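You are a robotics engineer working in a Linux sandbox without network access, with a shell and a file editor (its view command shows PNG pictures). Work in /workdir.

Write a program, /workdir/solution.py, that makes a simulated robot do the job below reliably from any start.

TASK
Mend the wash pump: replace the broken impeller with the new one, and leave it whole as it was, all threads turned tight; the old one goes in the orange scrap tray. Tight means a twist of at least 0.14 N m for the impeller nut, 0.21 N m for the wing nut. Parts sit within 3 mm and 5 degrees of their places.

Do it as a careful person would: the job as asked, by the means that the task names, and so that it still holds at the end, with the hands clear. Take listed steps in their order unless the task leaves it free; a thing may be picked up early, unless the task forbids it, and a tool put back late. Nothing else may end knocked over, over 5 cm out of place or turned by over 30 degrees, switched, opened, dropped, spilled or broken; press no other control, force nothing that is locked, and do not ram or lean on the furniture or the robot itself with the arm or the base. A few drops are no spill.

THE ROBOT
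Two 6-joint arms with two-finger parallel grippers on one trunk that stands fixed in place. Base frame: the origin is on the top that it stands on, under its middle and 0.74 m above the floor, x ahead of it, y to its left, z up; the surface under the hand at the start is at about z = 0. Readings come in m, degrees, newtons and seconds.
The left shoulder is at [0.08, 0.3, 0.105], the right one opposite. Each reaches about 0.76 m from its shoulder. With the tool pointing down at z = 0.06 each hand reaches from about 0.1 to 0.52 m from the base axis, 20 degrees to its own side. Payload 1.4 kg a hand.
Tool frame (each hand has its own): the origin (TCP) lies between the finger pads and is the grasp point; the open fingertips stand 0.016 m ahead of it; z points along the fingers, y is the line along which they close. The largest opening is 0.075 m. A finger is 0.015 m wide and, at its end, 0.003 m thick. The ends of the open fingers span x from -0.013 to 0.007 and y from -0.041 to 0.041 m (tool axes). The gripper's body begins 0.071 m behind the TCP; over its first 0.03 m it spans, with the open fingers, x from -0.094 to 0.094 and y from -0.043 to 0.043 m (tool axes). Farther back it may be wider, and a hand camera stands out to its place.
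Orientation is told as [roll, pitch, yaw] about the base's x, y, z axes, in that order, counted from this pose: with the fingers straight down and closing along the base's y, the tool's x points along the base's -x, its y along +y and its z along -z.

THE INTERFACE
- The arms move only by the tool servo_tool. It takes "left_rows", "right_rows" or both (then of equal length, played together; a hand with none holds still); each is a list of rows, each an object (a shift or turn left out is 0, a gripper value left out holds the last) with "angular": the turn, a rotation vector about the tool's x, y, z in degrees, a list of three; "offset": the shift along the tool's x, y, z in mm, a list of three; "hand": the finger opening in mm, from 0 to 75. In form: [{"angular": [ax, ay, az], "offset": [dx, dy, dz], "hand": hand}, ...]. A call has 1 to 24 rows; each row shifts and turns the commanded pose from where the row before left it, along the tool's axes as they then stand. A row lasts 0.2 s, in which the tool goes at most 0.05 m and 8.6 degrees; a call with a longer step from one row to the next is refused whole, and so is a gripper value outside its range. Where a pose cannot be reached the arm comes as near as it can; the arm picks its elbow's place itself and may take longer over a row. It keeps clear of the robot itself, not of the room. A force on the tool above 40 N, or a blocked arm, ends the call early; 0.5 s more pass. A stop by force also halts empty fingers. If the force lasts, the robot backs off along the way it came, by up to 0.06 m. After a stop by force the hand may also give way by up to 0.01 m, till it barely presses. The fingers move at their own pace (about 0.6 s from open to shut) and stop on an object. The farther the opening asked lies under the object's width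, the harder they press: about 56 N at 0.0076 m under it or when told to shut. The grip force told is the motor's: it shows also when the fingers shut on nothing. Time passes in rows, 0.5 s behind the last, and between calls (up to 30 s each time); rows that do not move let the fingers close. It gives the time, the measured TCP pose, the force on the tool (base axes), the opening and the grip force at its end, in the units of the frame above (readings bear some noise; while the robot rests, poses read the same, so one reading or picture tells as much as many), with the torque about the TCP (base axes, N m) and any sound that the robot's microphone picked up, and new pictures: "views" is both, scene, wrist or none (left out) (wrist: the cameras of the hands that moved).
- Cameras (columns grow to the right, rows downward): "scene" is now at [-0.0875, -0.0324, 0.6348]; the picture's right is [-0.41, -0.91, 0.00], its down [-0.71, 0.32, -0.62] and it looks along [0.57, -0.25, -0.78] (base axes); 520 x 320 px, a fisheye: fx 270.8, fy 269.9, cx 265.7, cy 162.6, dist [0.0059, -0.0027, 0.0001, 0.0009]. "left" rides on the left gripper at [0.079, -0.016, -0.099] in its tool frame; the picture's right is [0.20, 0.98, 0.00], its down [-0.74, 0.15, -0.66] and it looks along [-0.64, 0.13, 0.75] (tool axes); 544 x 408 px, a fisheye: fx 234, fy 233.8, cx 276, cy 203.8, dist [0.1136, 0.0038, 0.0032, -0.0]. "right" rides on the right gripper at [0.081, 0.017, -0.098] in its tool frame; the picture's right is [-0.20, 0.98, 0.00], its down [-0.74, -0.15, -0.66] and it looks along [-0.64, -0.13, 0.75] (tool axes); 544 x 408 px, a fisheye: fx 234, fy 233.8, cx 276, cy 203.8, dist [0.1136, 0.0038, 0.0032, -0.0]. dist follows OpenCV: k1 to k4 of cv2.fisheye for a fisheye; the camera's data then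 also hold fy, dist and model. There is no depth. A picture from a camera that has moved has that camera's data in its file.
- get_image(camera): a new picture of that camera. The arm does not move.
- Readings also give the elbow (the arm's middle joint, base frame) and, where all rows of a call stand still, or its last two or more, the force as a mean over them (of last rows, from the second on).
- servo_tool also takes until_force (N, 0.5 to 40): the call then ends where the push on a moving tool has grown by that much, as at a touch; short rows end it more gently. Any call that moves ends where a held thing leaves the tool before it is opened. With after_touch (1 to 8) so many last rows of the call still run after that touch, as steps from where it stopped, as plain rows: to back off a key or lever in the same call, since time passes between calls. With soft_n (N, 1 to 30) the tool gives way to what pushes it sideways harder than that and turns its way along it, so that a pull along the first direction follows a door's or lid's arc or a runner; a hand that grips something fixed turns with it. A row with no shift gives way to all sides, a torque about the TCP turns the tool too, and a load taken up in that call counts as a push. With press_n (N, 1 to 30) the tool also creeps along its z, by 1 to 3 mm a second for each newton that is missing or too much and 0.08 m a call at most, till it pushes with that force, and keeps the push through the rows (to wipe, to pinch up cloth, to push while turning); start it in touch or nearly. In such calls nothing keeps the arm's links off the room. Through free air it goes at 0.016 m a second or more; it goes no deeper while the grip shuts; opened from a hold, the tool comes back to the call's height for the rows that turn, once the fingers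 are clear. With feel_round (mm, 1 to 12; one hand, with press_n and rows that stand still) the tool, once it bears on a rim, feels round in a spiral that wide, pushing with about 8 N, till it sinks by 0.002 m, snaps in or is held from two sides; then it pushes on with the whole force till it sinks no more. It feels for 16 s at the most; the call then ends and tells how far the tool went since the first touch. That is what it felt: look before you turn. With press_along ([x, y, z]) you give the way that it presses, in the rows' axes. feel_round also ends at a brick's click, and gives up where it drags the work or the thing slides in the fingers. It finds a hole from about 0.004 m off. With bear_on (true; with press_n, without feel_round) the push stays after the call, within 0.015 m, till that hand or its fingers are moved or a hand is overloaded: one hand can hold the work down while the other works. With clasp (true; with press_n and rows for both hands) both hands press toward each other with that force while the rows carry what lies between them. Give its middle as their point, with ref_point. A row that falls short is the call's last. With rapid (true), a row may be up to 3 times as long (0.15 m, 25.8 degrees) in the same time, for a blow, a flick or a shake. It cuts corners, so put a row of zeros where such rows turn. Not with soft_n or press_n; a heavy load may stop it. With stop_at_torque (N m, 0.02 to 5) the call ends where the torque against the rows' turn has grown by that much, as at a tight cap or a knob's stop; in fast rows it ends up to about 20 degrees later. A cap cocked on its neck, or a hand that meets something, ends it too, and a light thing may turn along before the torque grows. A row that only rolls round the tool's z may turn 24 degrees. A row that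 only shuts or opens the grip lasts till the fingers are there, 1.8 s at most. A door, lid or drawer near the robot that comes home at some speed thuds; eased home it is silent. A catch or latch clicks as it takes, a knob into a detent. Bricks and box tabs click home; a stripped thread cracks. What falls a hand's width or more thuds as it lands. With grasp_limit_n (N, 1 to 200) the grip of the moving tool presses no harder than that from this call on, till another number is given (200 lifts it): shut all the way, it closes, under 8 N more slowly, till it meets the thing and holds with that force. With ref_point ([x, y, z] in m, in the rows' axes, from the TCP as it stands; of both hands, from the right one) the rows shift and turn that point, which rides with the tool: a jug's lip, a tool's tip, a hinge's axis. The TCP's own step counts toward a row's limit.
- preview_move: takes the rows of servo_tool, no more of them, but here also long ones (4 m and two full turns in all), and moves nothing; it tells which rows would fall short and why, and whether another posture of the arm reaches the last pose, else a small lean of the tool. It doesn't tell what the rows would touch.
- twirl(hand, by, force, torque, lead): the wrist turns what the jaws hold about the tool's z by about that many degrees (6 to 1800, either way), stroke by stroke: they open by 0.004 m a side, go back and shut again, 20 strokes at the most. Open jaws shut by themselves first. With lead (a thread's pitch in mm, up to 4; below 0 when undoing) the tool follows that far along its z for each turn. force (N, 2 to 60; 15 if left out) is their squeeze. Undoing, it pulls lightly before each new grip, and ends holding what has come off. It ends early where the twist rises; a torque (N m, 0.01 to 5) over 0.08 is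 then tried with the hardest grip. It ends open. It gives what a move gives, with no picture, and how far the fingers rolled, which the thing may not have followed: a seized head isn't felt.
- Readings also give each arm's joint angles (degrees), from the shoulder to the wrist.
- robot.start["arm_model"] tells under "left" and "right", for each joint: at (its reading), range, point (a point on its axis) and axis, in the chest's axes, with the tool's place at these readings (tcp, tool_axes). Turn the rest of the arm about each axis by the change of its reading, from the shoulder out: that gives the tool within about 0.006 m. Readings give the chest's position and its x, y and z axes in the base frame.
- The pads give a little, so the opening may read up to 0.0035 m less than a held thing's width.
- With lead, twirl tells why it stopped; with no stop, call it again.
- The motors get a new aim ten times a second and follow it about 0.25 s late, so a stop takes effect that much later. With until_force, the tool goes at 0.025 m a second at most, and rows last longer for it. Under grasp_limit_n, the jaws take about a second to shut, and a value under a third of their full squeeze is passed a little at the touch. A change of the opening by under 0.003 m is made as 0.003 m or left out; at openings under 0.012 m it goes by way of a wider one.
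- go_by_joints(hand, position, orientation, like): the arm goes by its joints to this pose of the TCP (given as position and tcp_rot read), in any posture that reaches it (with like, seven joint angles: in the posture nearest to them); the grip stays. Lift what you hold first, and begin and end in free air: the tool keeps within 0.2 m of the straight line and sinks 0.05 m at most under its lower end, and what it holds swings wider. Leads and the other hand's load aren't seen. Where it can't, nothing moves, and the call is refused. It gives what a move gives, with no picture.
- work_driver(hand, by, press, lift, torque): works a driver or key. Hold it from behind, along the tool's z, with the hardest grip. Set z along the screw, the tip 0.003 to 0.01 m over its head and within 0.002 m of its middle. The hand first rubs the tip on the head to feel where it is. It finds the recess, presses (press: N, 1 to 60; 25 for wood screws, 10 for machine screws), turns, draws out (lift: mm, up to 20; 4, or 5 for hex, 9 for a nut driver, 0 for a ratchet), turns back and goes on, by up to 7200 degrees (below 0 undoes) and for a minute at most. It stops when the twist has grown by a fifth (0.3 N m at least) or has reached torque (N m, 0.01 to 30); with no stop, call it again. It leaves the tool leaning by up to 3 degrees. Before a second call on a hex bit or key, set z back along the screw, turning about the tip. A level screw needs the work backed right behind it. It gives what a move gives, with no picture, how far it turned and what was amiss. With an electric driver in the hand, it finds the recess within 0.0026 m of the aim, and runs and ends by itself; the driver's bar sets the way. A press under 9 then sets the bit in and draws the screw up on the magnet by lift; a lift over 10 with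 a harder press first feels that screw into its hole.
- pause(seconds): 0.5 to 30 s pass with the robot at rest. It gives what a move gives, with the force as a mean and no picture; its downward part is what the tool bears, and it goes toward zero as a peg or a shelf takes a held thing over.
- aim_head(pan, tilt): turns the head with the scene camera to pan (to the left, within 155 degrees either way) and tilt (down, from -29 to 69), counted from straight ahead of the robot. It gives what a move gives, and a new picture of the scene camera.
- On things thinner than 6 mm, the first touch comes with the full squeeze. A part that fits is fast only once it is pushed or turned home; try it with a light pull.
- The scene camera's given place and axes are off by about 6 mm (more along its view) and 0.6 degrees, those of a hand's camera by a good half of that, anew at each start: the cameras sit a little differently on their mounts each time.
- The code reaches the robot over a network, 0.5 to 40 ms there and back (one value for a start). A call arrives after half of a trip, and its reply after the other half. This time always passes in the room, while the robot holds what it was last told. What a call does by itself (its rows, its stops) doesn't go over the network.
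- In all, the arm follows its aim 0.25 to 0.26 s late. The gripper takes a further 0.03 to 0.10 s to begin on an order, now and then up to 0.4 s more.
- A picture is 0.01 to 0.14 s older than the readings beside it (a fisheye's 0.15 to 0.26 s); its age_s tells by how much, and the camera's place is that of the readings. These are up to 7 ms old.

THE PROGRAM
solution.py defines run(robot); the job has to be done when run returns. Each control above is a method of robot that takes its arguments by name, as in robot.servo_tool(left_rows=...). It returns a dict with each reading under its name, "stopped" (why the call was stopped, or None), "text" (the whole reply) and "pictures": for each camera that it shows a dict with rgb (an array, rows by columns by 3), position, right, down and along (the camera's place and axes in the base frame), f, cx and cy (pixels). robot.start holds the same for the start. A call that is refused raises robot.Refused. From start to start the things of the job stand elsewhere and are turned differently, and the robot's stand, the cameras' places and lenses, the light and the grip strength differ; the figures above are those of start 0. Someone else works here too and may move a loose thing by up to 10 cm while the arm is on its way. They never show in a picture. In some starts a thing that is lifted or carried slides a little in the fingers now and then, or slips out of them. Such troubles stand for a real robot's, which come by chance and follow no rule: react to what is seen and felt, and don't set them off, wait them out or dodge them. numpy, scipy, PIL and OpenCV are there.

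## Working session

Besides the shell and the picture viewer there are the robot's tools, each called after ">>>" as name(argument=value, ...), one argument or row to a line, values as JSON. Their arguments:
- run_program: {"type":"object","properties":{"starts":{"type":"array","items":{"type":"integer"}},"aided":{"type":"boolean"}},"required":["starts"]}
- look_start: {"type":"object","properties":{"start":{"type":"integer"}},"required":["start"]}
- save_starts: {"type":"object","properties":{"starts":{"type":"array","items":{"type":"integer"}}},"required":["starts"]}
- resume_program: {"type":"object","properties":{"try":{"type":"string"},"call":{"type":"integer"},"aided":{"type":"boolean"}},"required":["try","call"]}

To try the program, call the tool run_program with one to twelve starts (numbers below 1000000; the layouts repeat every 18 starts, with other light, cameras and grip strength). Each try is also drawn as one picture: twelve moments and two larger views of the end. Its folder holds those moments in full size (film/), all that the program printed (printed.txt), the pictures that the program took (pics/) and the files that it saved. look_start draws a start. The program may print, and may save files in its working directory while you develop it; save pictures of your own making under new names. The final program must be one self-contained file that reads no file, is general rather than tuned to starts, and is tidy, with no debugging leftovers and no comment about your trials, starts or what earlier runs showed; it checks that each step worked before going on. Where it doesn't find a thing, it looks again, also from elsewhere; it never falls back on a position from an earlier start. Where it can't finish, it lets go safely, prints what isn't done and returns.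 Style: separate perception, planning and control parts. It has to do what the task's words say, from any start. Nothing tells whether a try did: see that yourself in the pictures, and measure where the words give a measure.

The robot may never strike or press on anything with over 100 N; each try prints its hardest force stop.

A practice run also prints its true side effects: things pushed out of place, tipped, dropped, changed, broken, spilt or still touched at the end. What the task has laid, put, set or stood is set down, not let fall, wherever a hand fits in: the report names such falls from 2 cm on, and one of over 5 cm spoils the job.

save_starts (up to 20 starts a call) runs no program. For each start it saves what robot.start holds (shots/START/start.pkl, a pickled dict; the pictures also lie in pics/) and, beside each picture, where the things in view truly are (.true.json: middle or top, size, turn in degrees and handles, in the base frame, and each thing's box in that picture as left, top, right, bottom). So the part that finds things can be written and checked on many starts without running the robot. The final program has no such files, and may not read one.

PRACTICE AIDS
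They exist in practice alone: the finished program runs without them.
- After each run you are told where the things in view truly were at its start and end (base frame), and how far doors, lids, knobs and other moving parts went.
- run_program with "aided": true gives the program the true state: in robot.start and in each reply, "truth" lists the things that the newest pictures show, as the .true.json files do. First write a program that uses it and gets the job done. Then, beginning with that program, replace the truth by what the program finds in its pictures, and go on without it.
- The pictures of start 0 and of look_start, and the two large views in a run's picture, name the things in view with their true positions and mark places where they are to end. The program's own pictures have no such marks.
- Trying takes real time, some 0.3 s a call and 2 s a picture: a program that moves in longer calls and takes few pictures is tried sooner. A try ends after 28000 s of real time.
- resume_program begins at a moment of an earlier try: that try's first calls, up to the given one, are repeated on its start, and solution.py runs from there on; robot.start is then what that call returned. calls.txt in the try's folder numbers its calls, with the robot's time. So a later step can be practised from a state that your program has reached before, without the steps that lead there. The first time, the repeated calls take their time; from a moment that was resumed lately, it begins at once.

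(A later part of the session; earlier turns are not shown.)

```bash
cd /workdir && cat src/d_vision.py
```

```text
# ======================================================================================
# Perception: pictures, and fitting shapes to them
# ======================================================================================

def camera_pose(picture):
    axes = squared(np.array([picture[key] for key in ('right', 'down', 'along')], float).T)
    return pose(np.array(picture['position']) * 1000, axes)


class View:
    """A fisheye picture, the frame of its camera, and the solids of the robot that stand before it."""

    def __init__(self, picture, camera, screen):
        self.camera, self.screen = camera, screen
        self.focal = np.array([picture['f'], picture.get('fy', picture['f'])])
        self.centre = np.array([picture['cx'], picture['cy']])
        self.warp = np.r_[np.array(picture.get('dist', np.zeros(4)))[::-1], 1.0]
        self.rgb = np.asarray(picture['rgb'])[..., :3]
        self.smooth = cv2.GaussianBlur(self.rgb.astype(np.float32), (0, 0), 0.7)
        self.size = np.array(self.rgb.shape[1::-1])

    def project(self, points):
        """Pixels of points in the camera's frame."""
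        radial = np.hypot(points[..., 0], points[..., 1]) + 1e-12
        angle = np.arctan2(radial, points[..., 2])
        scale = angle * np.polyval(self.warp, angle ** 2) / radial
        return points[..., :2] * scale[..., None] * self.focal + self.centre

    def shows(self, points, screen, margin=5):
        """Which points in the camera's frame are in the picture and not behind the screen."""
        pixels = self.project(points)
        inside = ((pixels > margin) & (pixels < self.size - 1 - margin)).all(-1)
        inside &= np.linalg.norm(pixels - self.centre, axis=-1) < 0.515 * self.size[0]
        inside[inside] = ~screen.hides(points[inside], np.zeros(3))
        return inside

    def colours(self, pixels):
        pixels = np.asarray(pixels, np.float32)
        grid = pixels.reshape(len(pixels), -1, 2)
        values = cv2.remap(self.smooth, grid[..., 0], grid[..., 1], cv2.INTER_LINEAR,
                           borderMode=cv2.BORDER_REPLICATE)
        return values.reshape(pixels.shape[:-1] + (3,))

    @cached_property
    def cast(self):
        """How much warmer than it is the green board looks."""
        red, green, blue = np.log(self.smooth[::3, ::3] + 4).transpose(2, 0, 1)
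        excess = red - blue - BOARD_WARMTH
        board = (green - (red + blue) / 2 > 0.17) & (np.abs(excess) < 0.4)
        return np.median(excess[board]) if board.mean() > 0.02 else 0.0

    def tints(self, points):
        """How warm and how green the picture is at points in the camera's frame."""
        red, green, blue = np.log(self.colours(self.project(points)) + 4).T
        red, blue = red - self.cast / 2, blue + self.cast / 2
        return red - blue, green - np.maximum(red, blue)

    @cached_property
    def strength(self):
        """For each of eight normal directions, a map of how clear an edge is near each pixel."""
        level = cv2.GaussianBlur(self.smooth.mean(2), (0, 0), 2)[..., None] + 30
        across = cv2.Sobel(self.smooth, cv2.CV_32F, 1, 0, scale=0.125) / level
        down = cv2.Sobel(self.smooth, cv2.CV_32F, 0, 1, scale=0.125) / level
        xx, xy, yy = (np.einsum('ijk,ijk->ij', a, b) for a, b in ((across, across), (across, down), (down, down)))
        total = xx + yy + 1e-9
        maps = []
        for angle in np.arange(8) * np.pi / 8:
            cos, sin = float(np.cos(angle)), float(np.sin(angle))
            share = (xx * cos * cos + 2 * xy * cos * sin + yy * sin * sin) / total
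            clear = cv2.GaussianBlur(share * share * share * total / (total + 0.06 ** 2), (0, 0), 1.2)
            maps.append(np.pad(clear, Fitter.WIDEST))
        return np.array(maps)


@dataclass
class Fit:
    """A shape's pose in the camera's frame, with the share of its visible edges that were found."""

    T: np.ndarray
    support: float
    count: int
    information: np.ndarray


class Fitter:
    """Lays a shape's edges on a picture's. Poses are in the camera's frame."""

    NOISE = 0.6
    FAINTEST = 0.03
    WIDEST = 90

    def __init__(self, view, shape, screen, guess, covariance):
        self.view, self.shape, self.screen = view, shape, screen
        self.guess, self.covariance, self.prior = guess, covariance, np.linalg.inv(covariance)

    def visible(self, T):
        eye = inverse(T)[:3, 3]
        edges = self.shape.edges_from(eye)
        edges = edges[self.view.shows(carry(T, edges[:, :3]), self.screen)]
        return edges[~self.shape.hides(edges[:, :3], eye)]

    def lay(self, edges, T):
        """The edges' pixels and normals."""
        pixels = self.view.project(carry(T, edges[:, :3]))
        along = self.view.project(carry(T, edges[:, :3] + 0.2 * edges[:, 3:6])) - pixels
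        along /= np.linalg.norm(along, axis=1)[:, None] + 1e-12
        return pixels, np.c_[along[:, 1], -along[:, 0]]

    def cells(self, edges, T):
        """Where the edges lie in the view's maps of strength."""
        pixels, normals = self.lay(edges, T)
        columns, rows = np.round(pixels).astype(int).T + self.WIDEST
        return np.round(np.arctan2(normals[:, 1], normals[:, 0]) * 8 / np.pi).astype(int) % 8, rows, columns

    def rates(self, edges, T):
        """How each edge's pixel moves with each of the six parts of a step."""
        pixels = self.view.project(carry(T, edges[:, :3]))
        moved = np.array([carry(T @ nudge(step), edges[:, :3]) for step in 0.01 * np.eye(6)])
        return (self.view.project(moved) - pixels).transpose(1, 2, 0) / 0.01

    def search(self, pixels, normals, signs, reach):
        """How far along each normal the clearest edge lies, and how clear it is."""
        steps = np.arange(-reach - 1.5, reach + 1.51, 0.5)
        along = normals[:, ::-1] * [-1, 1]
        line = pixels[:, None] + steps[None, :, None] * normals[:, None]
        profile = sum(self.view.colours(line + side * along[:, None]) for side in (-1.2, 0, 1.2)) / 3
        slope = profile[:, 4:] - profile[:, :-4]
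        slope = slope / (2 * profile.mean((1, 2))[:, None, None] + 60)
        size = np.linalg.norm(slope, axis=2)
        size = np.where(slope.sum(2) * signs[:, None] < 0, 0, size)
        steps = steps[3:-3]
        before, here, after = size[:, :-2], size[:, 1:-1], size[:, 2:]
        peaks = np.where((here >= before) & (here >= after), here, 0)
        best = np.argmax(np.sqrt(peaks) * np.exp(-0.5 * (steps / reach) ** 2), axis=1)
        a, b, c, peak = (values[np.arange(len(pixels)), best] for values in (before, here, after, peaks))
        offset = steps[best] + 0.25 * np.clip((a - c) / (a - 2 * b + c - 1e-9), -1, 1)
        return offset, np.where(peak > self.FAINTEST, peak / (peak + 0.04), 0)

    def refine(self, T, reaches=(3, 2, 1.5, 1.5)):
        support, edges, information = 0.0, [], np.zeros((6, 6))
        for number, reach in enumerate(reaches):
            if number % 2 == 0:
                edges = self.visible(T)
            if len(edges) < 8:
                return Fit(T, 0.0, 0, information)
            pixels, normals = self.lay(edges, T)
            offset, clear = self.search(pixels, normals, edges[:, 6], reach)
            slope = np.einsum('nij,ni->nj', self.rates(edges, T), normals)
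            astray = step_of(inverse(self.guess) @ T)
            step = np.zeros(6)
            for width in (reach, reach / 2, reach / 3.5, reach / 3.5):
                weight = clear / (1 + ((offset - slope @ step) / width) ** 2) ** 2 / self.NOISE ** 2
                information = slope.T @ (slope * weight[:, None])
                step = np.linalg.solve(information + self.prior, slope.T @ (weight * offset) - self.prior @ astray)
            T = T @ nudge(step)
            support = np.mean(np.minimum(clear / 0.7, 1) * np.exp(-0.5 * ((offset - slope @ step) / 0.6) ** 2))
        return Fit(T, support, len(edges), information)

    def starts(self, number):
        """Scores and poses that put the shape where the picture has edges like its own."""
        edges = self.visible(self.guess)
        if len(edges) < 8:
            return []
        mean_rate = self.rates(edges, self.guess).mean(0)
        wander = mean_rate @ self.covariance @ mean_rate.T + np.eye(2)
        reach = np.minimum(3 * np.sqrt(np.diag(wander)) + 2, self.WIDEST).astype(int)
        score = np.zeros(2 * reach[::-1] + 1, np.float32)
        for index, v, u in zip(*self.cells(edges, self.guess)):
            score += self.view.strength[index, v - reach[1]:v + reach[1] + 1, u - reach[0]:u + reach[0] + 1]
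        rows, columns = np.nonzero(score >= cv2.dilate(score, np.ones((5, 5))))
        gain = self.covariance @ mean_rate.T @ np.linalg.inv(wander)
        return [(score[rows[i], columns[i]] / (len(edges) + 10), self.guess @ nudge(gain @ ([columns[i], rows[i]] - reach)))
                for i in np.argsort(-score[rows, columns])[:number]]

    def turn_scores(self, T, period):
        """How well the edges meet the picture's as the shape turns about its axis in steps of five degrees."""
        scores = []
        for yaw in np.arange(0, period, 5):
            candidate = T @ upright(0, 0, 0, yaw)
            edges = self.visible(candidate)
            scores.append(self.view.strength[self.cells(edges, candidate)].sum() / (len(edges) + 10))
        return np.array(scores)

    def merit(self, fit):
        astray = step_of(inverse(self.guess) @ fit.T)
        return fit.support - 0.004 * astray @ self.prior @ astray

    def best(self, number=3):
        fits = [self.refine(T, (5, 4, 3, 2, 1.5, 1.5)) for _, T in self.starts(number)]
        fit, wander = max([self.refine(self.guess)] + fits, key=self.merit), np.sqrt(self.covariance[5, 5])
        turns = wander * np.array([-1.8, -0.9, 0.9, 1.8]) if wander > 1.5 else []
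        return max([fit] + [self.refine(fit.T @ upright(0, 0, 0, yaw)) for yaw in turns], key=self.merit)
```

```bash
cd /workdir && cat src/e_belief.py src/f_world.py
```

```text
# ======================================================================================
# Perception: one Kalman filter over the arms' errors and the places of all things
# ======================================================================================

class Belief:
    """The joint covariance of the small errors of all frames."""

    SHAPE_NOISE = spread((0.15, 0.15, 0.15, 0.08, 0.08, 0.12))

    def __init__(self):
        self.covariance = np.zeros((0, 0))
        self.members = []

    def enrol(self, member, size):
        start = len(self.covariance)
        self.covariance = np.pad(self.covariance, (0, size))
        self.members.append(member)
        return slice(start, start + size)

    def remap(self, slot, matrix):
        """The errors in the slot become the matrix times what they were."""
        self.covariance[slot, :] = matrix @ self.covariance[slot, :]
        self.covariance[:, slot] = self.covariance[:, slot] @ matrix.T

    def loosen(self, slot, covariance):
        self.covariance[slot, slot] += covariance

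    def relation(self, frame, observer):
        """A frame's pose in the observer's frame, and how that changes with the errors."""
        T, rates = frame.locate()
        origin, origin_rates = observer.locate()
        return inverse(origin) @ T, adjoint(inverse(T)) @ (rates - origin_rates)

    def expect(self, frame, observer):
        T, rates = self.relation(frame, observer)
        return T, rates @ self.covariance @ rates.T + self.SHAPE_NOISE

    def absorb(self, frame, observer, fit):
        """Takes in a fit that was made with `expect` as its prior."""
        T, rates = self.relation(frame, observer)
        link = self.covariance @ rates.T
        prior = rates @ link + self.SHAPE_NOISE
        gain = link @ np.linalg.inv(prior)
        target = fit.T
        change = np.zeros(len(link))
        for _ in range(2):
            step = gain @ (step_of(inverse(T) @ target) + rates @ change) - change
            change += step
            for member in self.members:
                member.correct(step[member.slot])
            T = self.relation(frame, observer)[0]
        shrink = np.linalg.solve(np.eye(6) + fit.information @ prior, fit.information)
        self.covariance -= link @ shrink @ link.T
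        self.covariance = (self.covariance + self.covariance.T) / 2


class Frame:
    """A pose within a parent frame, or within the base frame if there is no parent."""

    def __init__(self, belief, parent=None, T=np.eye(4), sigmas=np.zeros(6)):
        self.belief, self.slot = belief, belief.enrol(self, 6)
        self.put(parent, T, sigmas)

    def put(self, parent, T, sigmas):
        self.parent, self.T = parent, T
        self.belief.remap(self.slot, np.zeros((6, 6)))
        self.loosen(sigmas)

    def loosen(self, sigmas):
        self.belief.loosen(self.slot, spread(sigmas))

    def displace(self, step):
        """The frame moves by a known step in its own axes."""
        self.T = self.T @ step
        self.belief.remap(self.slot, adjoint(inverse(step)))

    def hand_over(self, parent, sigmas):
        """From now on the frame rides with another parent; it stays where it is."""
        T, rates = self.belief.relation(self, parent or Origin(self.belief))
        change = np.eye(rates.shape[1])
        change[self.slot] = rates
        self.belief.covariance = change @ self.belief.covariance @ change.T
        self.parent, self.T = parent, T
        self.loosen(sigmas)

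    def correct(self, step):
        self.T = self.T @ nudge(step)

    def locate(self):
        origin, rates = (self.parent or Origin(self.belief)).locate()
        T = origin @ self.T
        rates[:, self.slot] += adjoint(T)
        return T, rates

    @property
    def place(self):
        return self.parent.place @ self.T if self.parent else self.T

    @property
    def position(self):
        return self.place[:3, 3]


class Origin:
    def __init__(self, belief):
        self.size = len(belief.covariance)

    def locate(self):
        return np.eye(4), np.zeros((6, self.size))


class Chain:
    """An arm's kinematics, from the model that the robot gives."""

    def __init__(self, model, chest):
        self.joints = [i for i, axis in enumerate(model['axis']) if np.linalg.norm(axis) > 0.5]
        self.rest, self.limits, axes, points = (
            np.array(model[key], float)[self.joints] for key in ('at', 'range', 'axis', 'point'))
        self.axes = axes / np.linalg.norm(axes, axis=1)[:, None] @ chest[:3, :3].T
        self.points = carry(chest, points * 1000)
        self.tool = chest @ pose(np.array(model['tcp']) * 1000, squared(np.array(model['tool_axes']).T))

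    def forward(self, angles):
        """The tool's pose, and its step in the base frame for one degree of each joint."""
        axes, origin, rates = np.eye(3), np.zeros(3), np.empty((6, 6))
        for number, (axis, point, angle) in enumerate(zip(self.axes, self.points, angles - self.rest)):
            rates[:3, number], rates[3:, number] = origin + axes @ point, axes @ axis
            axes = axes @ turn(axis * angle)
            origin = rates[:3, number] - axes @ point
        rates[:3] = np.radians(np.cross(rates[:3].T, rates[3:].T).T)
        return pose(origin, axes) @ self.tool, rates

    def bearing(self, point):
        return heading(point - self.points[0])

    def seed(self, T):
        """Joint angles that face the pose, with the elbow up."""
        wrist = carry(T @ inverse(self.tool), self.points[-1])
        bearing = self.bearing(wrist) - self.bearing(self.points[-1])
        roll = wrap(heading((T @ inverse(self.tool))[:3, 0]) - bearing)
        return self.rest + np.array([bearing * self.axes[0, 2], 0, 0, 0, 0, roll * self.axes[-1, 2]])

    def solve(self, T, angles=None):
        angles = self.seed(T) if angles is None else np.array(angles)
        for _ in range(25):
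            now, rates = self.forward(angles)
            miss = step_of(inverse(now) @ T)
            if np.abs(miss).max() < 0.005:
                return angles
            step = np.linalg.solve(adjoint(inverse(now)) @ rates + 1e-7 * np.eye(6), miss)
            angles = angles + step * min(1, 25 / np.abs(step).max())
        return None

    def slacks(self, angles):
        """How far each joint is from its nearest limit."""
        if angles is None:
            return np.full(6, -90.0)
        return np.minimum(angles - self.limits[:, 0], self.limits[:, 1] - angles)


class ToolFrame:
    """Where the tool truly is: the arm's base is off its place, and each joint off its reading, with some play."""

    STAND = np.array([3.5, 3.5, 4.5, 0.6, 0.6, 0.1])
    OFFSET = np.array([0.7, 0.8, 0.8, 3.2, 2.5, 2.5])
    PLAY = np.array([0.05, 0.05, 0.06, 0.10, 0.10, 0.10])
    PLAY_SPAN = 12.0
    OVERTRAVEL = 2.0      # from the end of a joint's range to its hard stop

    def __init__(self, belief, chain, camera_side):
        self.belief, self.chain, self.camera_side, self.slot = belief, chain, camera_side, belief.enrol(self, 18)
        self.play = slice(self.slot.stop - 6, self.slot.stop)
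        self.stand, self.errors, self.angles = np.eye(4), np.zeros(12), chain.rest
        at_rest = adjoint(pose(chain.tool[:3, 3]))
        link = np.diag(np.r_[self.STAND, self.OFFSET, self.PLAY])
        link[:3, 6:12] = -np.linalg.solve(at_rest, chain.forward(chain.rest)[1])[:3] * self.OFFSET
        link[:6] = np.hstack([at_rest @ link[:6, :6], link[:6, 6:]])
        belief.loosen(self.slot, link @ link.T)

    @property
    def bias(self):
        return self.errors[:6] + self.errors[6:]

    def read(self, T):
        """Takes the tool's pose as read; the play fades as the joints move."""
        angles = self.chain.solve(T, self.angles)
        if angles is None or self.chain.slacks(angles).min() < -3:
            angles = self.chain.solve(T)
        moved = np.abs(angles - self.angles)
        kept = np.exp(-np.hypot(moved, 0.3 * moved.max()) / self.PLAY_SPAN)
        self.belief.remap(self.play, np.diag(kept))
        self.belief.loosen(self.play, np.diag(self.PLAY ** 2 * (1 - kept ** 2)))
        self.errors[6:] *= kept
        self.angles = angles

    def strain(self):
        """A force on the tool has come or gone, and the arm bends by more than it reads."""
        self.belief.loosen(self.play, np.diag((4 * self.PLAY) ** 2))

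    def correct(self, step):
        self.stand = self.stand @ nudge(step[:6])
        self.errors += step[6:]

    def locate(self):
        T, joint_rates = self.chain.forward(self.angles + self.bias)
        rates = np.zeros((6, len(self.belief.covariance)))
        rates[:, self.slot] = adjoint(self.stand) @ np.hstack([np.eye(6), joint_rates, joint_rates])
        return self.stand @ T, rates

    def place_at(self, angles):
        """Where the tool truly is at some joint readings."""
        return self.stand @ self.chain.forward(angles + self.bias)[0]

    @property
    def place(self):
        return self.place_at(self.angles)

    def angles_for(self, T, near=None):
        """The joint readings at which the tool is truly at T, or None."""
        angles = self.chain.solve(inverse(self.stand) @ T, None if near is None else near + self.bias)
        return None if angles is None else angles - self.bias

    def slacks(self, T):
        """With the tool at T, how far each joint is from the end of its range as read, or from its hard stop."""
        angles = self.angles_for(T)
        if angles is None:
            return self.chain.slacks(None)
        return np.minimum(self.chain.slacks(angles), self.chain.slacks(self.chain.solve(T, angles)) + self.OVERTRAVEL)


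# ======================================================================================
# Perception: the things of the job, how they are followed and how they are found
# ======================================================================================

NEAR_LIMIT, FAR_LIMIT = 80, 490      # the work is done between these distances ahead of the robot


def spots_near(centre, reach, level=BOARD):
    offsets = 45.0 * np.arange(-int(reach / 45), int(reach / 45) + 1)
    return [(centre[0] + x, centre[1] + y, level) for x in offsets for y in offsets
            if np.hypot(x, y) <= reach + 20 and NEAR_LIMIT < centre[0] + x < FAR_LIMIT]


class Thing(Frame):
    """A thing stands in the base frame, or rides on the pump or in a hand."""

    def __init__(self, belief, kind, seat=None):
        super().__init__(belief)
        self.kind, self.seat = kind, seat
        self.lost, self.toppled = True, False
        self.landmark = False     # whether its edges count in fitting what it rides on
        self.unwound = 0.0        # of a nut on the pump: the turns from its seat
        self.askew = False        # of a nut on the pump: whether it has to come off again

    @property
    def held(self):
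        return isinstance(self.parent, ToolFrame)

    @property
    def mishap(self):
        """The covariance of a slide in the fingers, or of a small push."""
        if self.held:
            return self.in_fingers((2.5, 0.3, 2.5, 1.5, 6, 3))
        if self.kind is MOTOR:
            return spread((4, 4, 0.3, 0.2, 0.2, 2))
        return spread((5, 5, 2, 2, 2, 6))

    def take(self, tool):
        """The fingers have shut on it, which has set it square and midway between them."""
        T = inverse(tool.place) @ self.place
        T = turned(T, (np.degrees(np.arcsin(T[1, 2])) * -1, 0, 0), carry(T, self.kind.tips * UP))
        self.put(tool, shifted(T, (0, -carry(T, self.kind.tips * UP)[1], 0)), np.zeros(6))
        self.belief.loosen(self.slot, self.in_fingers((0.7, 0.2, 0.7, 0.8, 1.5, 5 if self.kind is WING_NUT else 1)))
        self.landmark = self.askew = False

    def in_fingers(self, sigmas):
        """The covariance of errors along and about the axes of the tool that holds it."""
        return spread(sigmas, inverse(self.T) @ pose((0, 0, 10)))

    def lose(self, place):
        """All that is known is that it was last about there."""
        self.put(None, place, np.ones(6))
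        self.lost = True

    def stand(self):
        """The hand has let it go on something level."""
        self.hand_over(None, (0.5, 0.5, 0.5, 0, 0, 2))
        self.displace(inverse(self.T) @ upright(*self.position, yaw_of(self.T)))
        self.belief.remap(self.slot, np.diag([1.0, 1, 1, 0, 0, 1]))
        self.loosen((0, 0, 0, 0.5, 0.5, 0))


class World:
    SURE = 0.44           # the support from which a fit is believed where the thing was expected
    SURER = 0.5           # the same for a large thing that was searched for
    SUREST = 0.57         # and for a small one

    def __init__(self):
        self.belief = Belief()
        self.pump, self.tray = Thing(self.belief, MOTOR), Thing(self.belief, TRAY)
        self.housing = Thing(self.belief, HOUSING, pose(PLATE * UP))
        self.ring = Thing(self.belief, GUIDE_RING, pose(PLATE * UP))
        self.cap = Thing(self.belief, CAP, pose(CAP_SEAT * UP))
        self.old = Thing(self.belief, OLD_IMPELLER, pose(IMPELLER_SEAT * UP))
        self.new = Thing(self.belief, NEW_IMPELLER, pose(IMPELLER_SEAT * UP))
        self.nuts = [Thing(self.belief, WING_NUT, pose(stud + WING_SEAT * UP)) for stud in STUDS]
        fitted = [self.housing, self.ring, self.cap, self.old] + self.nuts
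        self.things = [self.pump, self.tray, self.new] + fitted
        for part in fitted:
            part.put(self.pump, part.seat, (0.1, 0.1, 0.1, 0.1, 0.1, 0.1))
            part.lost, part.landmark = False, part.kind is not WING_NUT
        self.cells = np.array([(x, y, BOARD) for x in range(NEAR_LIMIT, FAR_LIMIT, 5) for y in range(-640, 641, 5)])
        self.bare = np.zeros(len(self.cells), bool)

    def others(self, thing=None):
        """The things, apart from one and what rides on it, whose places are known."""
        return [other for other in self.things if other is not thing and not other.lost
                and not (other.parent is self.pump and (thing is self.pump or self.pump.lost))]

    def off_seat(self, part):
        """A part's pose in the frame of its seat."""
        return inverse(self.pump.place @ part.seat) @ part.place

    def sits_right(self, part):
        off = self.off_seat(part)
        return part.parent is self.pump and np.linalg.norm(off[:3, 3]) < 2.5 and tilt_of(off) < 3.5

    def is_scrapped(self):
        """Whether the old impeller lies in the tray."""
        offset = carry(inverse(self.tray.place), self.old.position)
        return self.old.parent is None and np.abs(offset[:2]).max() < 32 and offset[2] < TRAY_FLOOR + 8

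    def looks(self, thing):
        shape = Shape().add(thing.kind.shape)
        for rider in self.things:
            if rider.parent is thing and not rider.lost:
                shape.add(rider.kind.shape, rider.T, rider.landmark)
        return shape

    def screen(self, view, thing=None):
        """All that may hide a thing, in the camera's frame."""
        screen, back = Shape().add(view.screen), inverse(view.camera.place)
        for other in self.others(thing):
            screen.add(other.kind.shape, back @ other.place, False)
        return screen

    def colour_share(self, view, kind, T, screen):
        """How much of a thing has its colour; a half if too little of it shows."""
        radius, height = kind.face
        points = carry(T, [radius * direction(angle) + height * UP for angle in range(0, 360, 15)])
        points = points[view.shows(points, screen)]
        if len(points) < 5:
            return 0.5
        warmth, greenness = view.tints(points)
        return np.mean((kind.warmth[0] < warmth) & (warmth < kind.warmth[1]) & (greenness < kind.greenest))

    def see_fingers(self, view, tool, opening):
        """Corrects the place of a hand's camera by the fingers; tells whether they were found."""
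        T, covariance = self.belief.expect(tool, view.camera)
        fit = Fitter(view, finger_edges(opening, inverse(T)[:3, 3]), Shape(), T, covariance).best(5)
        if fit.support > self.SURE:
            self.belief.absorb(tool, view.camera, fit)
        return fit.support > self.SURE

    def see(self, view, thing):
        """Corrects the belief by a picture; tells whether the thing is about where it was expected."""
        shape, screen = self.looks(thing), self.screen(view, thing)
        T, covariance = self.belief.expect(thing, view.camera)
        fit = Fitter(view, shape, screen, T, covariance).best()
        upset = Fitter(view, shape, screen, T, covariance + thing.mishap).best()
        moved = upset.support > max(fit.support + 0.1, self.SURE)
        fit = upset if moved else fit
        if fit.support < self.SURE or self.colour_share(view, thing.kind, fit.T, screen) < 0.5:
            return False
        if moved:
            self.belief.loosen(thing.slot, thing.mishap)
        self.belief.absorb(thing, view.camera, fit)
        return True

    def turn_scores(self, view, thing):
        """How well the picture agrees with each turn of a thing about its axis, in steps of five degrees."""
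        T, covariance = self.belief.expect(thing, view.camera)
        return Fitter(view, thing.kind.shape, self.screen(view, thing), T, covariance).turn_scores(T, thing.kind.period)

    def search(self, view, thing, *areas):
        """Looks for a thing that rests anywhere in some areas, each a list of spots; tells whether it is there."""
        finders = [Finder(self, view, thing, rest) for rest in (np.eye(4),) + thing.kind.tumbles]
        finds = [(fit, finder) for finder in finders for spots in areas for fit in finder.finds(spots)]
        if not finds:
            return False
        fit, finder = max(finds, key=lambda find: find[0].support)
        ground, rocking = view.camera.place @ fit.T, {MOTOR: 0.15, TRAY: 1.5}.get(thing.kind, 5)
        if finder.is_on_pump(fit.T):
            thing.put(None, ground, (10, 10, 10, 10, 10, 10))
        else:
            level = upright(*ground[:2, 3], BOARD, yaw_of(ground))
            thing.put(None, level, (30, 30, 0.3 + rocking / 2, rocking, rocking * (1 + 2 * finder.on_side), 10))
        thing.displace(finder.rest)
        thing.lost, thing.toppled = False, tilt_of(finder.rest) > 45
        fitter = Fitter(view, self.looks(thing), finder.screen, *self.belief.expect(thing, view.camera))
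        self.belief.absorb(thing, view.camera, fitter.refine(fit.T @ finder.rest))
        return True

    def follow(self, view, thing):
        """Looks where a thing should be, and round there if it has been moved; tells whether it is there."""
        return self.see(view, thing) or self.search(view, thing, spots_near(thing.position, 135))

    def search_seat(self, view, part):
        """Looks for a lost part on its seat; tells whether it is there."""
        was, height = part.place, np.clip(part.unwound, 0, THREAD)
        part.put(self.pump, raised(part.seat, height), (0.7, 0.7, 1.5, 1, 1, 1))
        part.landmark = part.toppled = False
        if part.kind is WING_NUT:
            part.displace(upright(0, 0, 0, 5 * np.argmax(self.turn_scores(view, part))))
        elif part.kind is GUIDE_RING:
            part.displace(upright(0, 0, 0, yaw_of(inverse(part.place) @ was)))
        part.lost = False
        if not (self.see(view, part) and np.hypot(*self.off_seat(part)[:2, 3]) < 3):
            part.lose(was)
        return not part.lost

    def spots_on_pump(self):
        return [spot for level in (PLATE, CAP_SEAT, WING_SEAT)
                for spot in spots_near(self.pump.position, 50, self.pump.position[2] + level)]

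    def map_board(self, view, within=None):
        """Notes which cells of the board the picture shows bare."""
        chosen = np.nonzero(np.ones(len(self.cells)) if within is None else within)[0]
        back, screen = inverse(view.camera.place), self.screen(view)
        for angle in (0, 90, 180, 270):
            chosen = chosen[view.shows(carry(back, self.cells[chosen] + 6 * direction(angle)), screen)]
        if len(chosen):
            warmth, greenness = view.tints(carry(back, self.cells[chosen]))
            self.bare[chosen] = (greenness > GREEN) & (warmth > -0.2)

    def is_bare(self, points, margin):
        """Whether the board is bare under some points and a little way round them."""
        low, high = points.min(0)[:2] - margin, points.max(0)[:2] + margin
        under = ((self.cells[:, :2] >= low) & (self.cells[:, :2] <= high)).all(1)
        return low[0] > NEAR_LIMIT and self.bare[under].mean() > 0.985


class Finder:
    """Searches a picture for a thing that rests in a certain way. Poses are those of the ground under it."""

    def __init__(self, world, view, thing, rest):
        self.world, self.view, self.thing, self.rest = world, view, thing, rest
        self.shape, self.screen = Shape().add(world.looks(thing), rest), world.screen(view, thing)
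        self.on_side = abs(rest[2, 2]) < 0.5
        self.period = 360 if self.on_side else thing.kind.period

    def fitter(self, T, sigmas):
        return Fitter(self.view, self.shape, self.screen, T, spread(sigmas))

    def colour_share(self, T):
        return self.world.colour_share(self.view, self.thing.kind, T @ self.rest, self.screen)

    def is_on_pump(self, T):
        return (self.view.camera.place @ T)[2, 3] > BOARD + PLATE / 2

    def is_possible(self, T):
        """Whether the thing would be in the work space, in nothing else, and enough in sight to be told."""
        kind = self.thing.kind
        middle = carry(T @ self.rest, [kind.height / 2 * UP])
        in_sight = self.view.shows(carry(T, self.shape.edges[:, :3]), self.screen).mean()
        return (NEAR_LIMIT < (self.view.camera.place @ T)[0, 3] < FAR_LIMIT and self.screen.distance(middle)[0] > 3
                and in_sight > (0.85 if kind.radius < 20 else 0.5))

    def leads(self, spots):
        """Poses near the spots where the picture has edges like the thing's, the likeliest first."""
        thing, back = self.thing, inverse(self.view.camera.place)
        guesses = [back @ upright(*spot, 0 if self.period else yaw_of(thing.place)) for spot in spots]
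        if thing.kind is TRAY:
            guesses = [T @ upright(0, 0, 0, yaw) for T in guesses if self.colour_share(T) > 0.5
                       for yaw in range(0, 90, 10)]
        elif self.on_side:
            guesses = [T @ upright(0, 0, 0, yaw) for T in guesses for yaw in range(0, 360, 15)]
        leads = [lead for T in guesses for lead in self.fitter(T, (9, 9, 0.5, 0.3, 0.3, 0.3)).starts(2)]
        taken = [carry(back, other.position) for other in self.world.others(thing) if other.kind.radius < 50]
        for _, T in sorted(leads, key=lambda lead: -lead[0]):
            if all(np.linalg.norm(T[:3, 3] - other) > 8 for other in taken):
                taken.append(T[:3, 3])
                if self.colour_share(T) > 0.55 and self.is_possible(T):
                    yield T

    def fit(self, T):
        """The best fit near a lead, with the thing turned in any way on the ground."""
        sigmas = (5, 5, 8, 12, 12, 6) if self.is_on_pump(T) else (5, 5, 5, 4, 4 + 8 * self.on_side, 6)
        fitter = self.fitter(T, sigmas)
        fit = fitter.refine(T, (5, 4, 3, 2, 1.5, 1.5))
        if not self.period:
            return fit
        scores = fitter.turn_scores(fit.T, self.period)
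        peaks = np.where((scores >= np.roll(scores, 1)) & (scores >= np.roll(scores, -1)), scores, 0)
        guesses = [fit.T @ upright(0, 0, 0, 5 * index) for index in np.argsort(-peaks)[:3]]
        return max([fit] + [self.fitter(guess, sigmas).refine(guess) for guess in guesses], key=lambda f: f.support)

    def finds(self, spots):
        """The fits near the spots that can be believed."""
        needed = World.SURER if self.thing.kind.radius > 50 else World.SUREST
        fits = [self.fit(T) for T in islice(self.leads(spots), 5 if self.thing.kind.radius > 50 else 8)]
        return [fit for fit in fits if fit.support > needed and fit.count > 0.3 * len(self.shape.edges)
                and self.colour_share(fit.T) > 0.75 and self.is_possible(fit.T)]
```

```bash
cd /workdir && cat src/g_planning.py src/h_hand.py
```

```text
# ======================================================================================
# Planning: how parts are held, where they are put, and ways that keep the gripper clear
# ======================================================================================

FINGERTIP = np.array([(7.0, 0, 16), (-13, 0, 16)])
MOST_LEAN = 38.0      # with its fingertips on the board, the gripper's body still clears it at this lean


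def down(position, yaw):
    """The tool pointing straight down, with its camera looking towards `yaw`."""
    return pose(position, turn((0, 0, yaw)) @ TOOL_DOWN)


def tool_yaw(T):
    return heading(T[:3, 1]) - 90


def hold_of(kind, yaw, pitch):
    """The tool's pose in the frame of a part that it holds, pitched about the line of closing."""
    T = down((kind.tips + 16) * UP, yaw)
    T = turned(T, -pitch * T[:3, 1], (kind.tips + 6) * UP)
    return raised(T, kind.tips - carry(T, FINGERTIP)[:, 2].min())


def toppled_hold(part, side, lean):
    """The hold across the widest of a part that has fallen over, with the gripper leaning towards the part's top."""
    points, yaw = part_points(part.kind), yaw_of(part.place)
    widest = points[points[:, 0] > points[:, 0].max() - 0.5, 2].mean()
    spot = np.r_[carry(part.place, (widest + 3) * UP)[:2], carry(part.place, points)[:, 2].min() - 1]
    T = turned(down(np.zeros(3), yaw + 90 * side), lean * direction(yaw), np.zeros(3))
    corner = min(carry(T, FINGERTIP), key=lambda corner: corner[2])
    return inverse(part.place) @ shifted(T, spot - corner)


def righting_pose(part):
    """The tool's pose over a spot on the ground that brings the toppled part in it nearest to upright."""
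    T = turned(down(np.zeros(3), -90 * np.sign(part.T[1, 0])), (-MOST_LEAN, 0, 0), np.zeros(3))
    points = carry(T @ part.T, part_points(part.kind))
    return shifted(T, -np.r_[points[:, :2].mean(0), min(points[:, 2].min(), carry(T, FINGERTIP)[:, 2].min())])


def within_reach(tool, T, slack=3.0, most=55.0):
    """T with the fingers leaning away from the arm's base as far as the wrist needs it, or None."""
    axis, fingertips, lean = direction(tool.chain.bearing(T[:3, 3]) - 90), carry(T, (0, 0, 10)), 0.0
    while lean <= most:
        candidate = turned(T, lean * axis, fingertips)
        slacks = tool.slacks(candidate)
        lack = slack - slacks[:5].min()
        if lack <= 0:
            return candidate if slacks[5] > 0 else None
        lean += min(0.2 + lack / 2, 4)
    return None


def skin(corners, spacing):
    """Points all over the convex hull of some corners."""
    points = []
    for triangle in corners[ConvexHull(corners).simplices]:
        count = int(np.linalg.norm(triangle - np.roll(triangle, 1, 0), axis=1).max() / spacing) + 1
        shares = np.array([(a, b, count - a - b) for a in range(count + 1) for b in range(count + 1 - a)])
        points.append(shares @ triangle / count)
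    points = np.vstack([corners] + points)
    return points[np.unique(np.round(points / (0.7 * spacing)), axis=0, return_index=True)[1]]


@lru_cache(maxsize=None)
def gripper_points(opening, camera_side):
    spacings = (5, 9, 5, 9, 16, 18, 16)
    return np.vstack([skin(*pair) for pair in zip(gripper_pieces(opening, camera_side), spacings)])


@lru_cache(maxsize=None)
def part_points(kind):
    rims = [carry(solid.frame, [solid.radius * direction(angle) + z * UP
                                for angle in range(0, 360, 20) for z in (solid.low, solid.high)])
            for solid in kind.shape.solids if isinstance(solid, Tube)]
    return np.vstack(rims + [kind.shape.edges[:, :3]])


def clearance(points, T, obstacles):
    return obstacles.distance(carry(T, points)).min()


class Planner:
    PITCHES = (0, 2, 4, 6, 8, 11, 14, 18, 22, 26, 30)
    MARGIN = 14.0
    PUMP_BERTH = 185.0    # from the pump's axis to a parked part, so that the gripper's body clears the pump

    def __init__(self, world, tools):
        self.world, self.tools = world, tools
        beyond = [(x, y, z) for x, z in ((FAR_LIMIT, 0), (FAR_LIMIT + 110, 270), (900, 270), (900, 0)) for y in (-900, 900)]
        self.room = Shape().block(beyond).tube(50, -50, 100).tube(38, 0, 700, frame=pose(axes=turn((0, -10, 0))))
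        for tool in tools:
            self.room.tube(62, -50, 150, frame=pose(tool.chain.points[0] * (1, 1, 0)))

    def obstacles(self, without=None):
        shape = Shape().add(self.room)
        for thing in self.world.others(without):
            if not thing.held:
                shape.add(thing.kind.shape, thing.place, False)
        return shape

    def nearest_tools(self, point):
        return sorted(self.tools, key=lambda tool: flat_distance(tool.chain.points[0], point))

    def route(self, tool, start, goal, points):
        """Joint angles that lead up, across and down with the points clear of everything, or None."""
        first, last, obstacles = tool.angles_for(start, tool.angles), tool.angles_for(goal), self.obstacles()
        ends = [(T[:3, 3], clearance(points, T, obstacles) - 2) for T in (start, goal)]

        def is_clear(a, b):
            for share in np.linspace(0, 1, int(np.abs(b - a).max() / 3) + 3)[1:]:
                T = tool.place_at(a + (b - a) * share)
                needed = min([self.MARGIN] + [room + 0.25 * flat_distance(end, T[:3, 3]) for end, room in ends])
                if clearance(points, T, obstacles) < needed:
                    return False
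            return True

        def above(T, height):
            lifts = np.linspace(0, height - T[2, 3], int(np.ceil((height - T[2, 3] - 5) / 54)) + 1)[1:]
            poses = [within_reach(tool, raised(T, lift)) for lift in lifts]
            return [None if each is None else tool.angles_for(each) for each in poses]

        if flat_distance(start[:3, 3], goal[:3, 3]) < 30 and is_clear(first, last):
            return [last]
        lowest = max(start[2, 3], goal[2, 3], BOARD + 45 + start[2, 3] - carry(start, points)[:, 2].min())
        for height in lowest + np.arange(0, 200, 25):
            waypoints = above(start, height) + above(goal, height)[::-1] + [last]
            if all(angles is not None for angles in waypoints) and all(map(is_clear, [first] + waypoints, waypoints)):
                return waypoints
        return None

    @staticmethod
    def can_reach(tool, part, T):
        """Plans made before a part is in the hand keep more to spare, since the hold comes out a little off."""
        return (tool.slacks(T) > ([0.3] * 5 + [2] if part.held else [1.3] * 5 + [8])).all()

    def awkwardness(self, tool, part, T, lift, obstacles):
        """The cost of taking or leaving a part with the tool at T; infinite where that cannot be done."""
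        if not (self.can_reach(tool, part, raised(T, lift)) and self.can_reach(tool, part, T)):
            return np.inf
        points = gripper_points(int(part.kind.gape), tool.camera_side)
        room = clearance(points[points[:, 2] < 8], T, obstacles)
        twist = abs(wrap(tool_yaw(T) - tool.chain.bearing(T[:3, 3])))
        return twist / 30 + max(0, 16 - room) + 40 * abs(T[2, 1]) if room > (0.5 if part.held else 2) else np.inf

    def handiest(self, tool, part, hold, places, lift):
        """The cost and the best of some places for a part that is held so, or None."""
        obstacles = self.obstacles(part)
        options = [(self.awkwardness(tool, part, place @ hold, lift, obstacles), place) for place in places]
        cost, place = min(options, key=lambda option: option[0])
        return place if cost < np.inf else None

    def turned_ways(self, tool, hold, place):
        """A place turned about its axis so that the tool faces in various ways."""
        ahead = tool.chain.bearing(place[:3, 3]) - tool_yaw(place @ hold)
        return [place @ upright(0, 0, 0, ahead + twist) for twist in range(-90, 91, 30)]

    def on_pump(self, tool, part, hold):
        """The part's place on the pump, if the tool can bring it there."""
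        seat, lift = self.world.pump.place @ part.seat, part.kind.entry + 4
        if part.kind.tight:
            ways = self.turned_ways(tool, hold, seat)
            slack = min(tool.slacks(raised(way @ hold, lift)).min() for way in ways[2:5])
            return ways[-1] if slack > (-0.5 if part.held else 0.5) else None
        keeps_its_turn = part.kind in (HOUSING, GUIDE_RING)
        return self.handiest(tool, part, hold, [seat] if keeps_its_turn else self.turned_ways(tool, hold, seat), lift)

    def spinning_hold(self, tool, nut):
        """The most upright hold with which a tool can turn a nut on the pump, or None."""
        holds = (hold_of(nut.kind, 0, pitch) for pitch in self.PITCHES)
        return next((hold for hold in holds if self.on_pump(tool, nut, hold) is not None), None)

    def in_tray(self, tool, part, hold):
        floor = upright(*self.world.tray.position + TRAY_FLOOR * UP)
        return self.handiest(tool, part, hold, self.turned_ways(tool, hold, floor), 10)

    def on_board(self, tool, part, hold):
        """A free place on the board; a part that is in the hand already can make do with less."""
        places = (self.free_place(tool, part, hold, ease) for ease in ((0, 1) if part.held else (0,)))
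        return next((place for place in places if place is not None), None)

    def free_place(self, tool, part, hold, ease):
        """Large parts stay near the pump, small ones go to the far edge."""
        world, kind = self.world, part.kind
        spots = world.cells[world.bare & (world.cells[:, :2] % 15 == 5).all(1)]
        away = np.hypot(*(spots - world.pump.position)[:, :2].T)
        reach = np.hypot(*(spots - tool.chain.points[0])[:, :2].T)
        order = np.argsort(away + 3 * np.maximum(reach - 350, 0) - (2 * spots[:, 0] if kind.radius < 20 else 0))
        apart = away > self.PUMP_BERTH - 0.3 * kind.radius - 15 * ease
        order = order[(apart & (reach > 175) & (reach < 470 + 50 * ease))[order]]
        obstacles, tried = self.obstacles(part), []
        for spot in spots[order]:
            if obstacles.distance([spot + 5 * UP])[0] < min(kind.radius, 50) + 28:
                continue
            if any(flat_distance(spot, other) < 30 for other in tried):
                continue
            ways = [upright(*spot, yaw_of(part.place))] if kind is HOUSING else self.turned_ways(tool, hold, pose(spot))
            if self.has_room(part, ways[0], obstacles, 18 - 10 * ease):
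                place = self.handiest(tool, part, hold, ways, 10)
                tried.append(spot)
                if place is not None or len(tried) == 5 + 10 * ease:
                    return place
        return None

    def has_room(self, part, place, obstacles, margin):
        rim = [part.kind.radius * direction(angle) for angle in range(0, 360, 15)]
        points = carry(place, part_points(HOUSING) if part.kind is HOUSING else rim)
        return self.world.is_bare(points, margin) and obstacles.distance(points).min() > margin + 6

    def toppled_grasp(self, part, obstacles):
        """The more the gripper leans in taking a toppled part, the nearer to upright it can set it down."""
        plans = [(tool, toppled_hold(part, side, lean), lean)
                 for tool in self.tools for side in (-1, 1) for lean in (26, 18, 10, 2)]
        costs = [self.awkwardness(tool, part, part.place @ hold, 10, obstacles) - lean / 3 for tool, hold, lean in plans]
        return plans[np.argmin(costs)][:2] if min(costs) < np.inf else None

    def grasp(self, part, destination):
        """A tool and a hold with which a part can be taken and brought to its destination, or None."""
        kind, obstacles = part.kind, self.obstacles(part)
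        if part.toppled:
            return self.toppled_grasp(part, obstacles)
        seated = part.parent is self.world.pump
        for pitch in self.PITCHES:
            for tool in self.nearest_tools(part.position):
                ahead = tool.chain.bearing(part.position) - yaw_of(part.place)
                yaws = (-WING_LAG, 180 - WING_LAG) if kind is WING_NUT else ahead + np.arange(-105, 106, 15)
                holds = [hold_of(kind, yaw, pitch) for yaw in yaws]
                if seated and kind.tight:
                    holds = holds[:1] if self.on_pump(tool, part, holds[0]) is not None else []
                else:
                    lift = kind.entry + 4 if seated else 10
                    costs = [self.awkwardness(tool, part, part.place @ hold, lift, obstacles) for hold in holds]
                    holds = [holds[index] for index in np.argsort(costs) if costs[index] < np.inf]
                for hold in holds[:len(holds) if kind in (HOUSING, GUIDE_RING) and not seated else 1]:
                    if destination(tool, part, hold) is not None:
                        return tool, hold
        return None


# ======================================================================================
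# Control: the head, and one arm with its gripper and camera. Poses are true ones, not readings.
# ======================================================================================

class Trouble(Exception):
    """A step did not work out."""


class Head:
    def __init__(self, robot, belief):
        self.robot, self.neck = robot, Frame(belief)
        self.camera = Frame(belief, self.neck, np.eye(4), (5, 5, 9, 0.6, 0.6, 0.6))

    def look(self, pan):
        picture = self.robot.aim_head(pan=pan, tilt=62 - abs(pan) / 7)['pictures']['scene']
        self.neck.put(None, camera_pose(picture), (1, 1, 1, 0.1, 0.1, 0.1))
        return View(picture, self.camera, Shape())


class Hand:
    """The aim is the reading that the arm should come to; the command is the aim plus a trim against friction."""

    MOST_ROWS = 24
    MOST_TRIM = np.array([6, 6, 6, 1.5, 1.5, 1.5])

    def __init__(self, robot, side, belief):
        start = robot.start
        chest = pose(np.array(start['chest position']) * 1000, squared(np.array(start['chest axes'], float).T))
        self.robot, self.side = robot, side
        self.chain = Chain(start['arm_model'][side], chest)
        self.tool = ToolFrame(belief, self.chain, 1 if side == 'right' else -1)
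        self.note(start)
        self.aim = self.command = self.reading
        self.trim = np.zeros(6)
        self.mount = inverse(self.reading) @ camera_pose(start['pictures'][side])
        self.camera = Frame(belief, self.tool, self.mount, (3, 3, 4.5, 0.4, 0.4, 0.4))
        self.load = None
        self.still, self.retired = True, False
        self.wary = False         # whether the last way ended on something
        self.gentle = False       # whether the grip's force is limited

    def note(self, reply):
        def value(name):
            return np.array(reply[f'{self.side}_{name}'], float)

        axes = Rotation.from_euler('xyz', value('tcp_rot'), degrees=True).as_matrix() @ TOOL_DOWN
        self.reading = pose(value('position') * 1000, axes)
        self.force = value('mean force' if f'{self.side}_mean force' in reply else 'wrist_force')
        self.torque, self.opening, self.squeeze = value('wrist_torque'), value('opening') * 1000, value('grasp_force')
        self.joint_angles = value('joint angles').tolist()
        self.tool.read(self.reading)

    @property
    def place(self):
        return self.tool.place

    @property
    def aimed(self):
        """The true pose that the arm was last sent to."""
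        return self.tool.place_at(self.chain.solve(self.aim, self.tool.angles))

    @property
    def miss(self):
        """The shift and the turn, in the base's axes, that friction has left between the reading and the aim."""
        return np.r_[self.aim[:3, 3] - self.reading[:3, 3], turn_vector(self.aim[:3, :3] @ self.reading[:3, :3].T)]

    @property
    def points(self):
        """Points all over the gripper and its load, in the tool's frame."""
        points = gripper_points(5 * int(np.ceil(self.opening / 5)), self.tool.camera_side)
        return np.vstack([points, carry(self.load.T, part_points(self.load.kind))]) if self.load else points

    def holds(self, part):
        return self.squeeze > 5 and -2.5 < self.opening - part.kind.width < (22 if part.toppled else 2.5)

    def play(self, rows, **options):
        """Sends rows; tells whether they all ran."""
        for first in range(0, len(rows), self.MOST_ROWS):
            reply = self.robot.servo_tool(**{f'{self.side}_rows': rows[first:first + self.MOST_ROWS]}, **options)
            self.note(reply)
            stopped = reply['stopped'] or 'out of reach' in reply['text']
            self.still = not stopped and len(rows) > 1 and not rows[-1] and not rows[-2]
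            if stopped:
                self.aim = self.command = self.reading
                self.trim = np.zeros(6)
            if self.load and ('left the tool' in (reply['stopped'] or '') or not self.holds(self.load)):
                part, self.load = self.load, None
                part.lose(part.place)
                raise Trouble(f'the {part.kind.name} has slipped out of the fingers')
            if stopped:
                return False
        return True

    def rows_along(self, readings, pace, swing):
        rows = []
        for aim in readings:
            start, goal = self.command, pose(aim[:3, 3] + self.trim[:3], turn(self.trim[3:]) @ aim[:3, :3])
            distance, angle = gap(start, goal)
            count = max(1, int(np.ceil(distance / pace - 1e-6)), int(np.ceil(angle / swing - 1e-6)))
            for number in range(count):
                following = between(start, goal, (number + 1) / count)
                step = step_of(inverse(self.command) @ following)
                rows.append({'offset': step[:3].tolist(), 'angular': step[3:].tolist()})
                self.aim, self.command = aim, following
        return rows

    def rows_through(self, poses, pace=30.0, swing=8.0):
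        """Rows that lead through true poses, leaning a little where the wrist is at its limit."""
        poses = [within_reach(self.tool, T, 0.3, 6) for T in poses]
        if any(T is None for T in poses):
            raise Trouble(f'the {self.side} arm cannot reach there')
        return self.rows_along([self.chain.forward(self.tool.angles_for(T))[0] for T in poses], pace, swing)

    def make_up(self, shares):
        """Adds shares of the miss to the trim, which the next rows bring in."""
        self.trim = np.clip(self.trim + self.miss * shares, -self.MOST_TRIM, self.MOST_TRIM)

    def move(self, T, pace=30.0, trim=False, **options):
        """Goes straight to a pose; with trim it also makes up for its sideways miss so far."""
        if trim:
            self.make_up((0.8, 0.8, 0, 0.8, 0.8, 0.8))
        start = self.aimed
        distance, angle = gap(start, T)
        count = int(np.ceil(max(distance / 30, angle / 7, 0.01)))
        rows = self.rows_through([between(start, T, (n + 1) / count) for n in range(count)], pace, 7.5)
        return self.play(rows + [{}, {}], **options)

    def swing(self, waypoints, opening=None):
        """Goes through joint angles, each leg straight in the joints."""
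        readings, start = [], self.chain.solve(self.aim, self.tool.angles)
        self.anchor()
        for goal in waypoints:
            distance, angle = gap(self.chain.forward(start)[0], self.chain.forward(goal)[0])
            count = int(np.ceil(max(distance / 27, angle / 7.3, np.abs(goal - start).max() / 9, 0.01)))
            readings += [self.chain.forward(start + (goal - start) * (n + 1) / count)[0] for n in range(count)]
            start = goal
        rows = self.rows_along(readings, 40.0, 8.5)
        if opening is not None:
            rows[len(rows) // 2]['hand'] = float(opening)
        self.wary = not self.play(rows + [{}, {}], **({'until_force': 15} if self.wary else {}))
        return not self.wary

    def anchor(self):
        """Tells the robot the aim outright, since the sum of many rows drifts."""
        orientation = Rotation.from_matrix(self.aim[:3, :3] @ TOOL_DOWN).as_euler('xyz', degrees=True)
        self.trim = np.zeros(6)
        with suppress(self.robot.Refused):
            self.note(self.robot.go_by_joints(hand=self.side, position=(self.aim[:3, 3] / 1000).tolist(),
                                              orientation=orientation.tolist(), like=self.joint_angles))
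            self.command = self.aim

    def settle(self, tolerance=0.6, tries=2):
        """Makes up for what friction leaves between the aim and the reading."""
        for _ in range(tries):
            if np.linalg.norm(self.miss[:3]) < tolerance and np.linalg.norm(self.miss[3:]) < tolerance:
                break
            self.make_up(1)
            self.play(self.rows_along([self.aim], 10, 7.5) + [{}, {}])

    def grip(self, opening):
        options, self.gentle = {'grasp_limit_n': 200} if self.gentle else {}, False
        self.play([{'hand': float(opening)}, {}, {}], **options)

    def pinch(self):
        """Shuts lightly on whatever is between the fingers."""
        self.gentle = True
        self.play([{'hand': 0.0}, {}, {}, {}], grasp_limit_n=16)

    def look(self):
        if not self.still:
            self.play([{}, {}])
        picture = self.robot.get_image(camera=self.side)['pictures'][self.side]
        self.reading = camera_pose(picture) @ inverse(self.mount)
        self.tool.read(self.reading)
        return View(picture, self.camera, Shape().add(gripper_screen(round(float(self.opening))), inverse(self.camera.T)))


class Arms:
    """Both arms. One works at a time, while the other waits to the side."""

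    WAITING_HEIGHT = 185.0

    def __init__(self, robot, world):
        self.hands = [Hand(robot, side, world.belief) for side in ('left', 'right')]
        self.planner = Planner(world, [hand.tool for hand in self.hands])

    def hand_of(self, tool):
        return next(hand for hand in self.hands if hand.tool is tool)

    def travel(self, hand, T, opening=None):
        """Brings a hand to a pose, leaning as it must, by a clear way."""
        for other in self.hands:
            if other is not hand:
                self.retire(other)
        hand.retired = False
        self.go(hand, T, opening)

    def go(self, hand, T, opening=None):
        goal, points = within_reach(hand.tool, T), hand.points
        if opening is not None:
            points = np.vstack([points, gripper_points(int(opening), hand.tool.camera_side)])
        waypoints = None if goal is None else self.planner.route(hand.tool, hand.aimed, goal, points)
        if waypoints is None:
            raise Trouble(f'there is no clear way for the {hand.side} arm')
        if not hand.swing(waypoints, opening):
            raise Trouble(f'the {hand.side} arm was stopped on its way')

    def retire(self, hand):
        if not hand.retired:
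            outward = -55 * hand.tool.camera_side
            self.go(hand, down(hand.chain.points[0] * (1, 1, 0) + 260 * direction(outward) + self.WAITING_HEIGHT * UP, outward))
            hand.retired = True

    def rise(self, hand, height):
        """Straight up, for as long as nothing holds the hand back; tells whether it got there."""
        goal = within_reach(hand.tool, raised(hand.aimed, height), 1.0)
        return goal is not None and hand.move(goal, 10, until_force=15)
```

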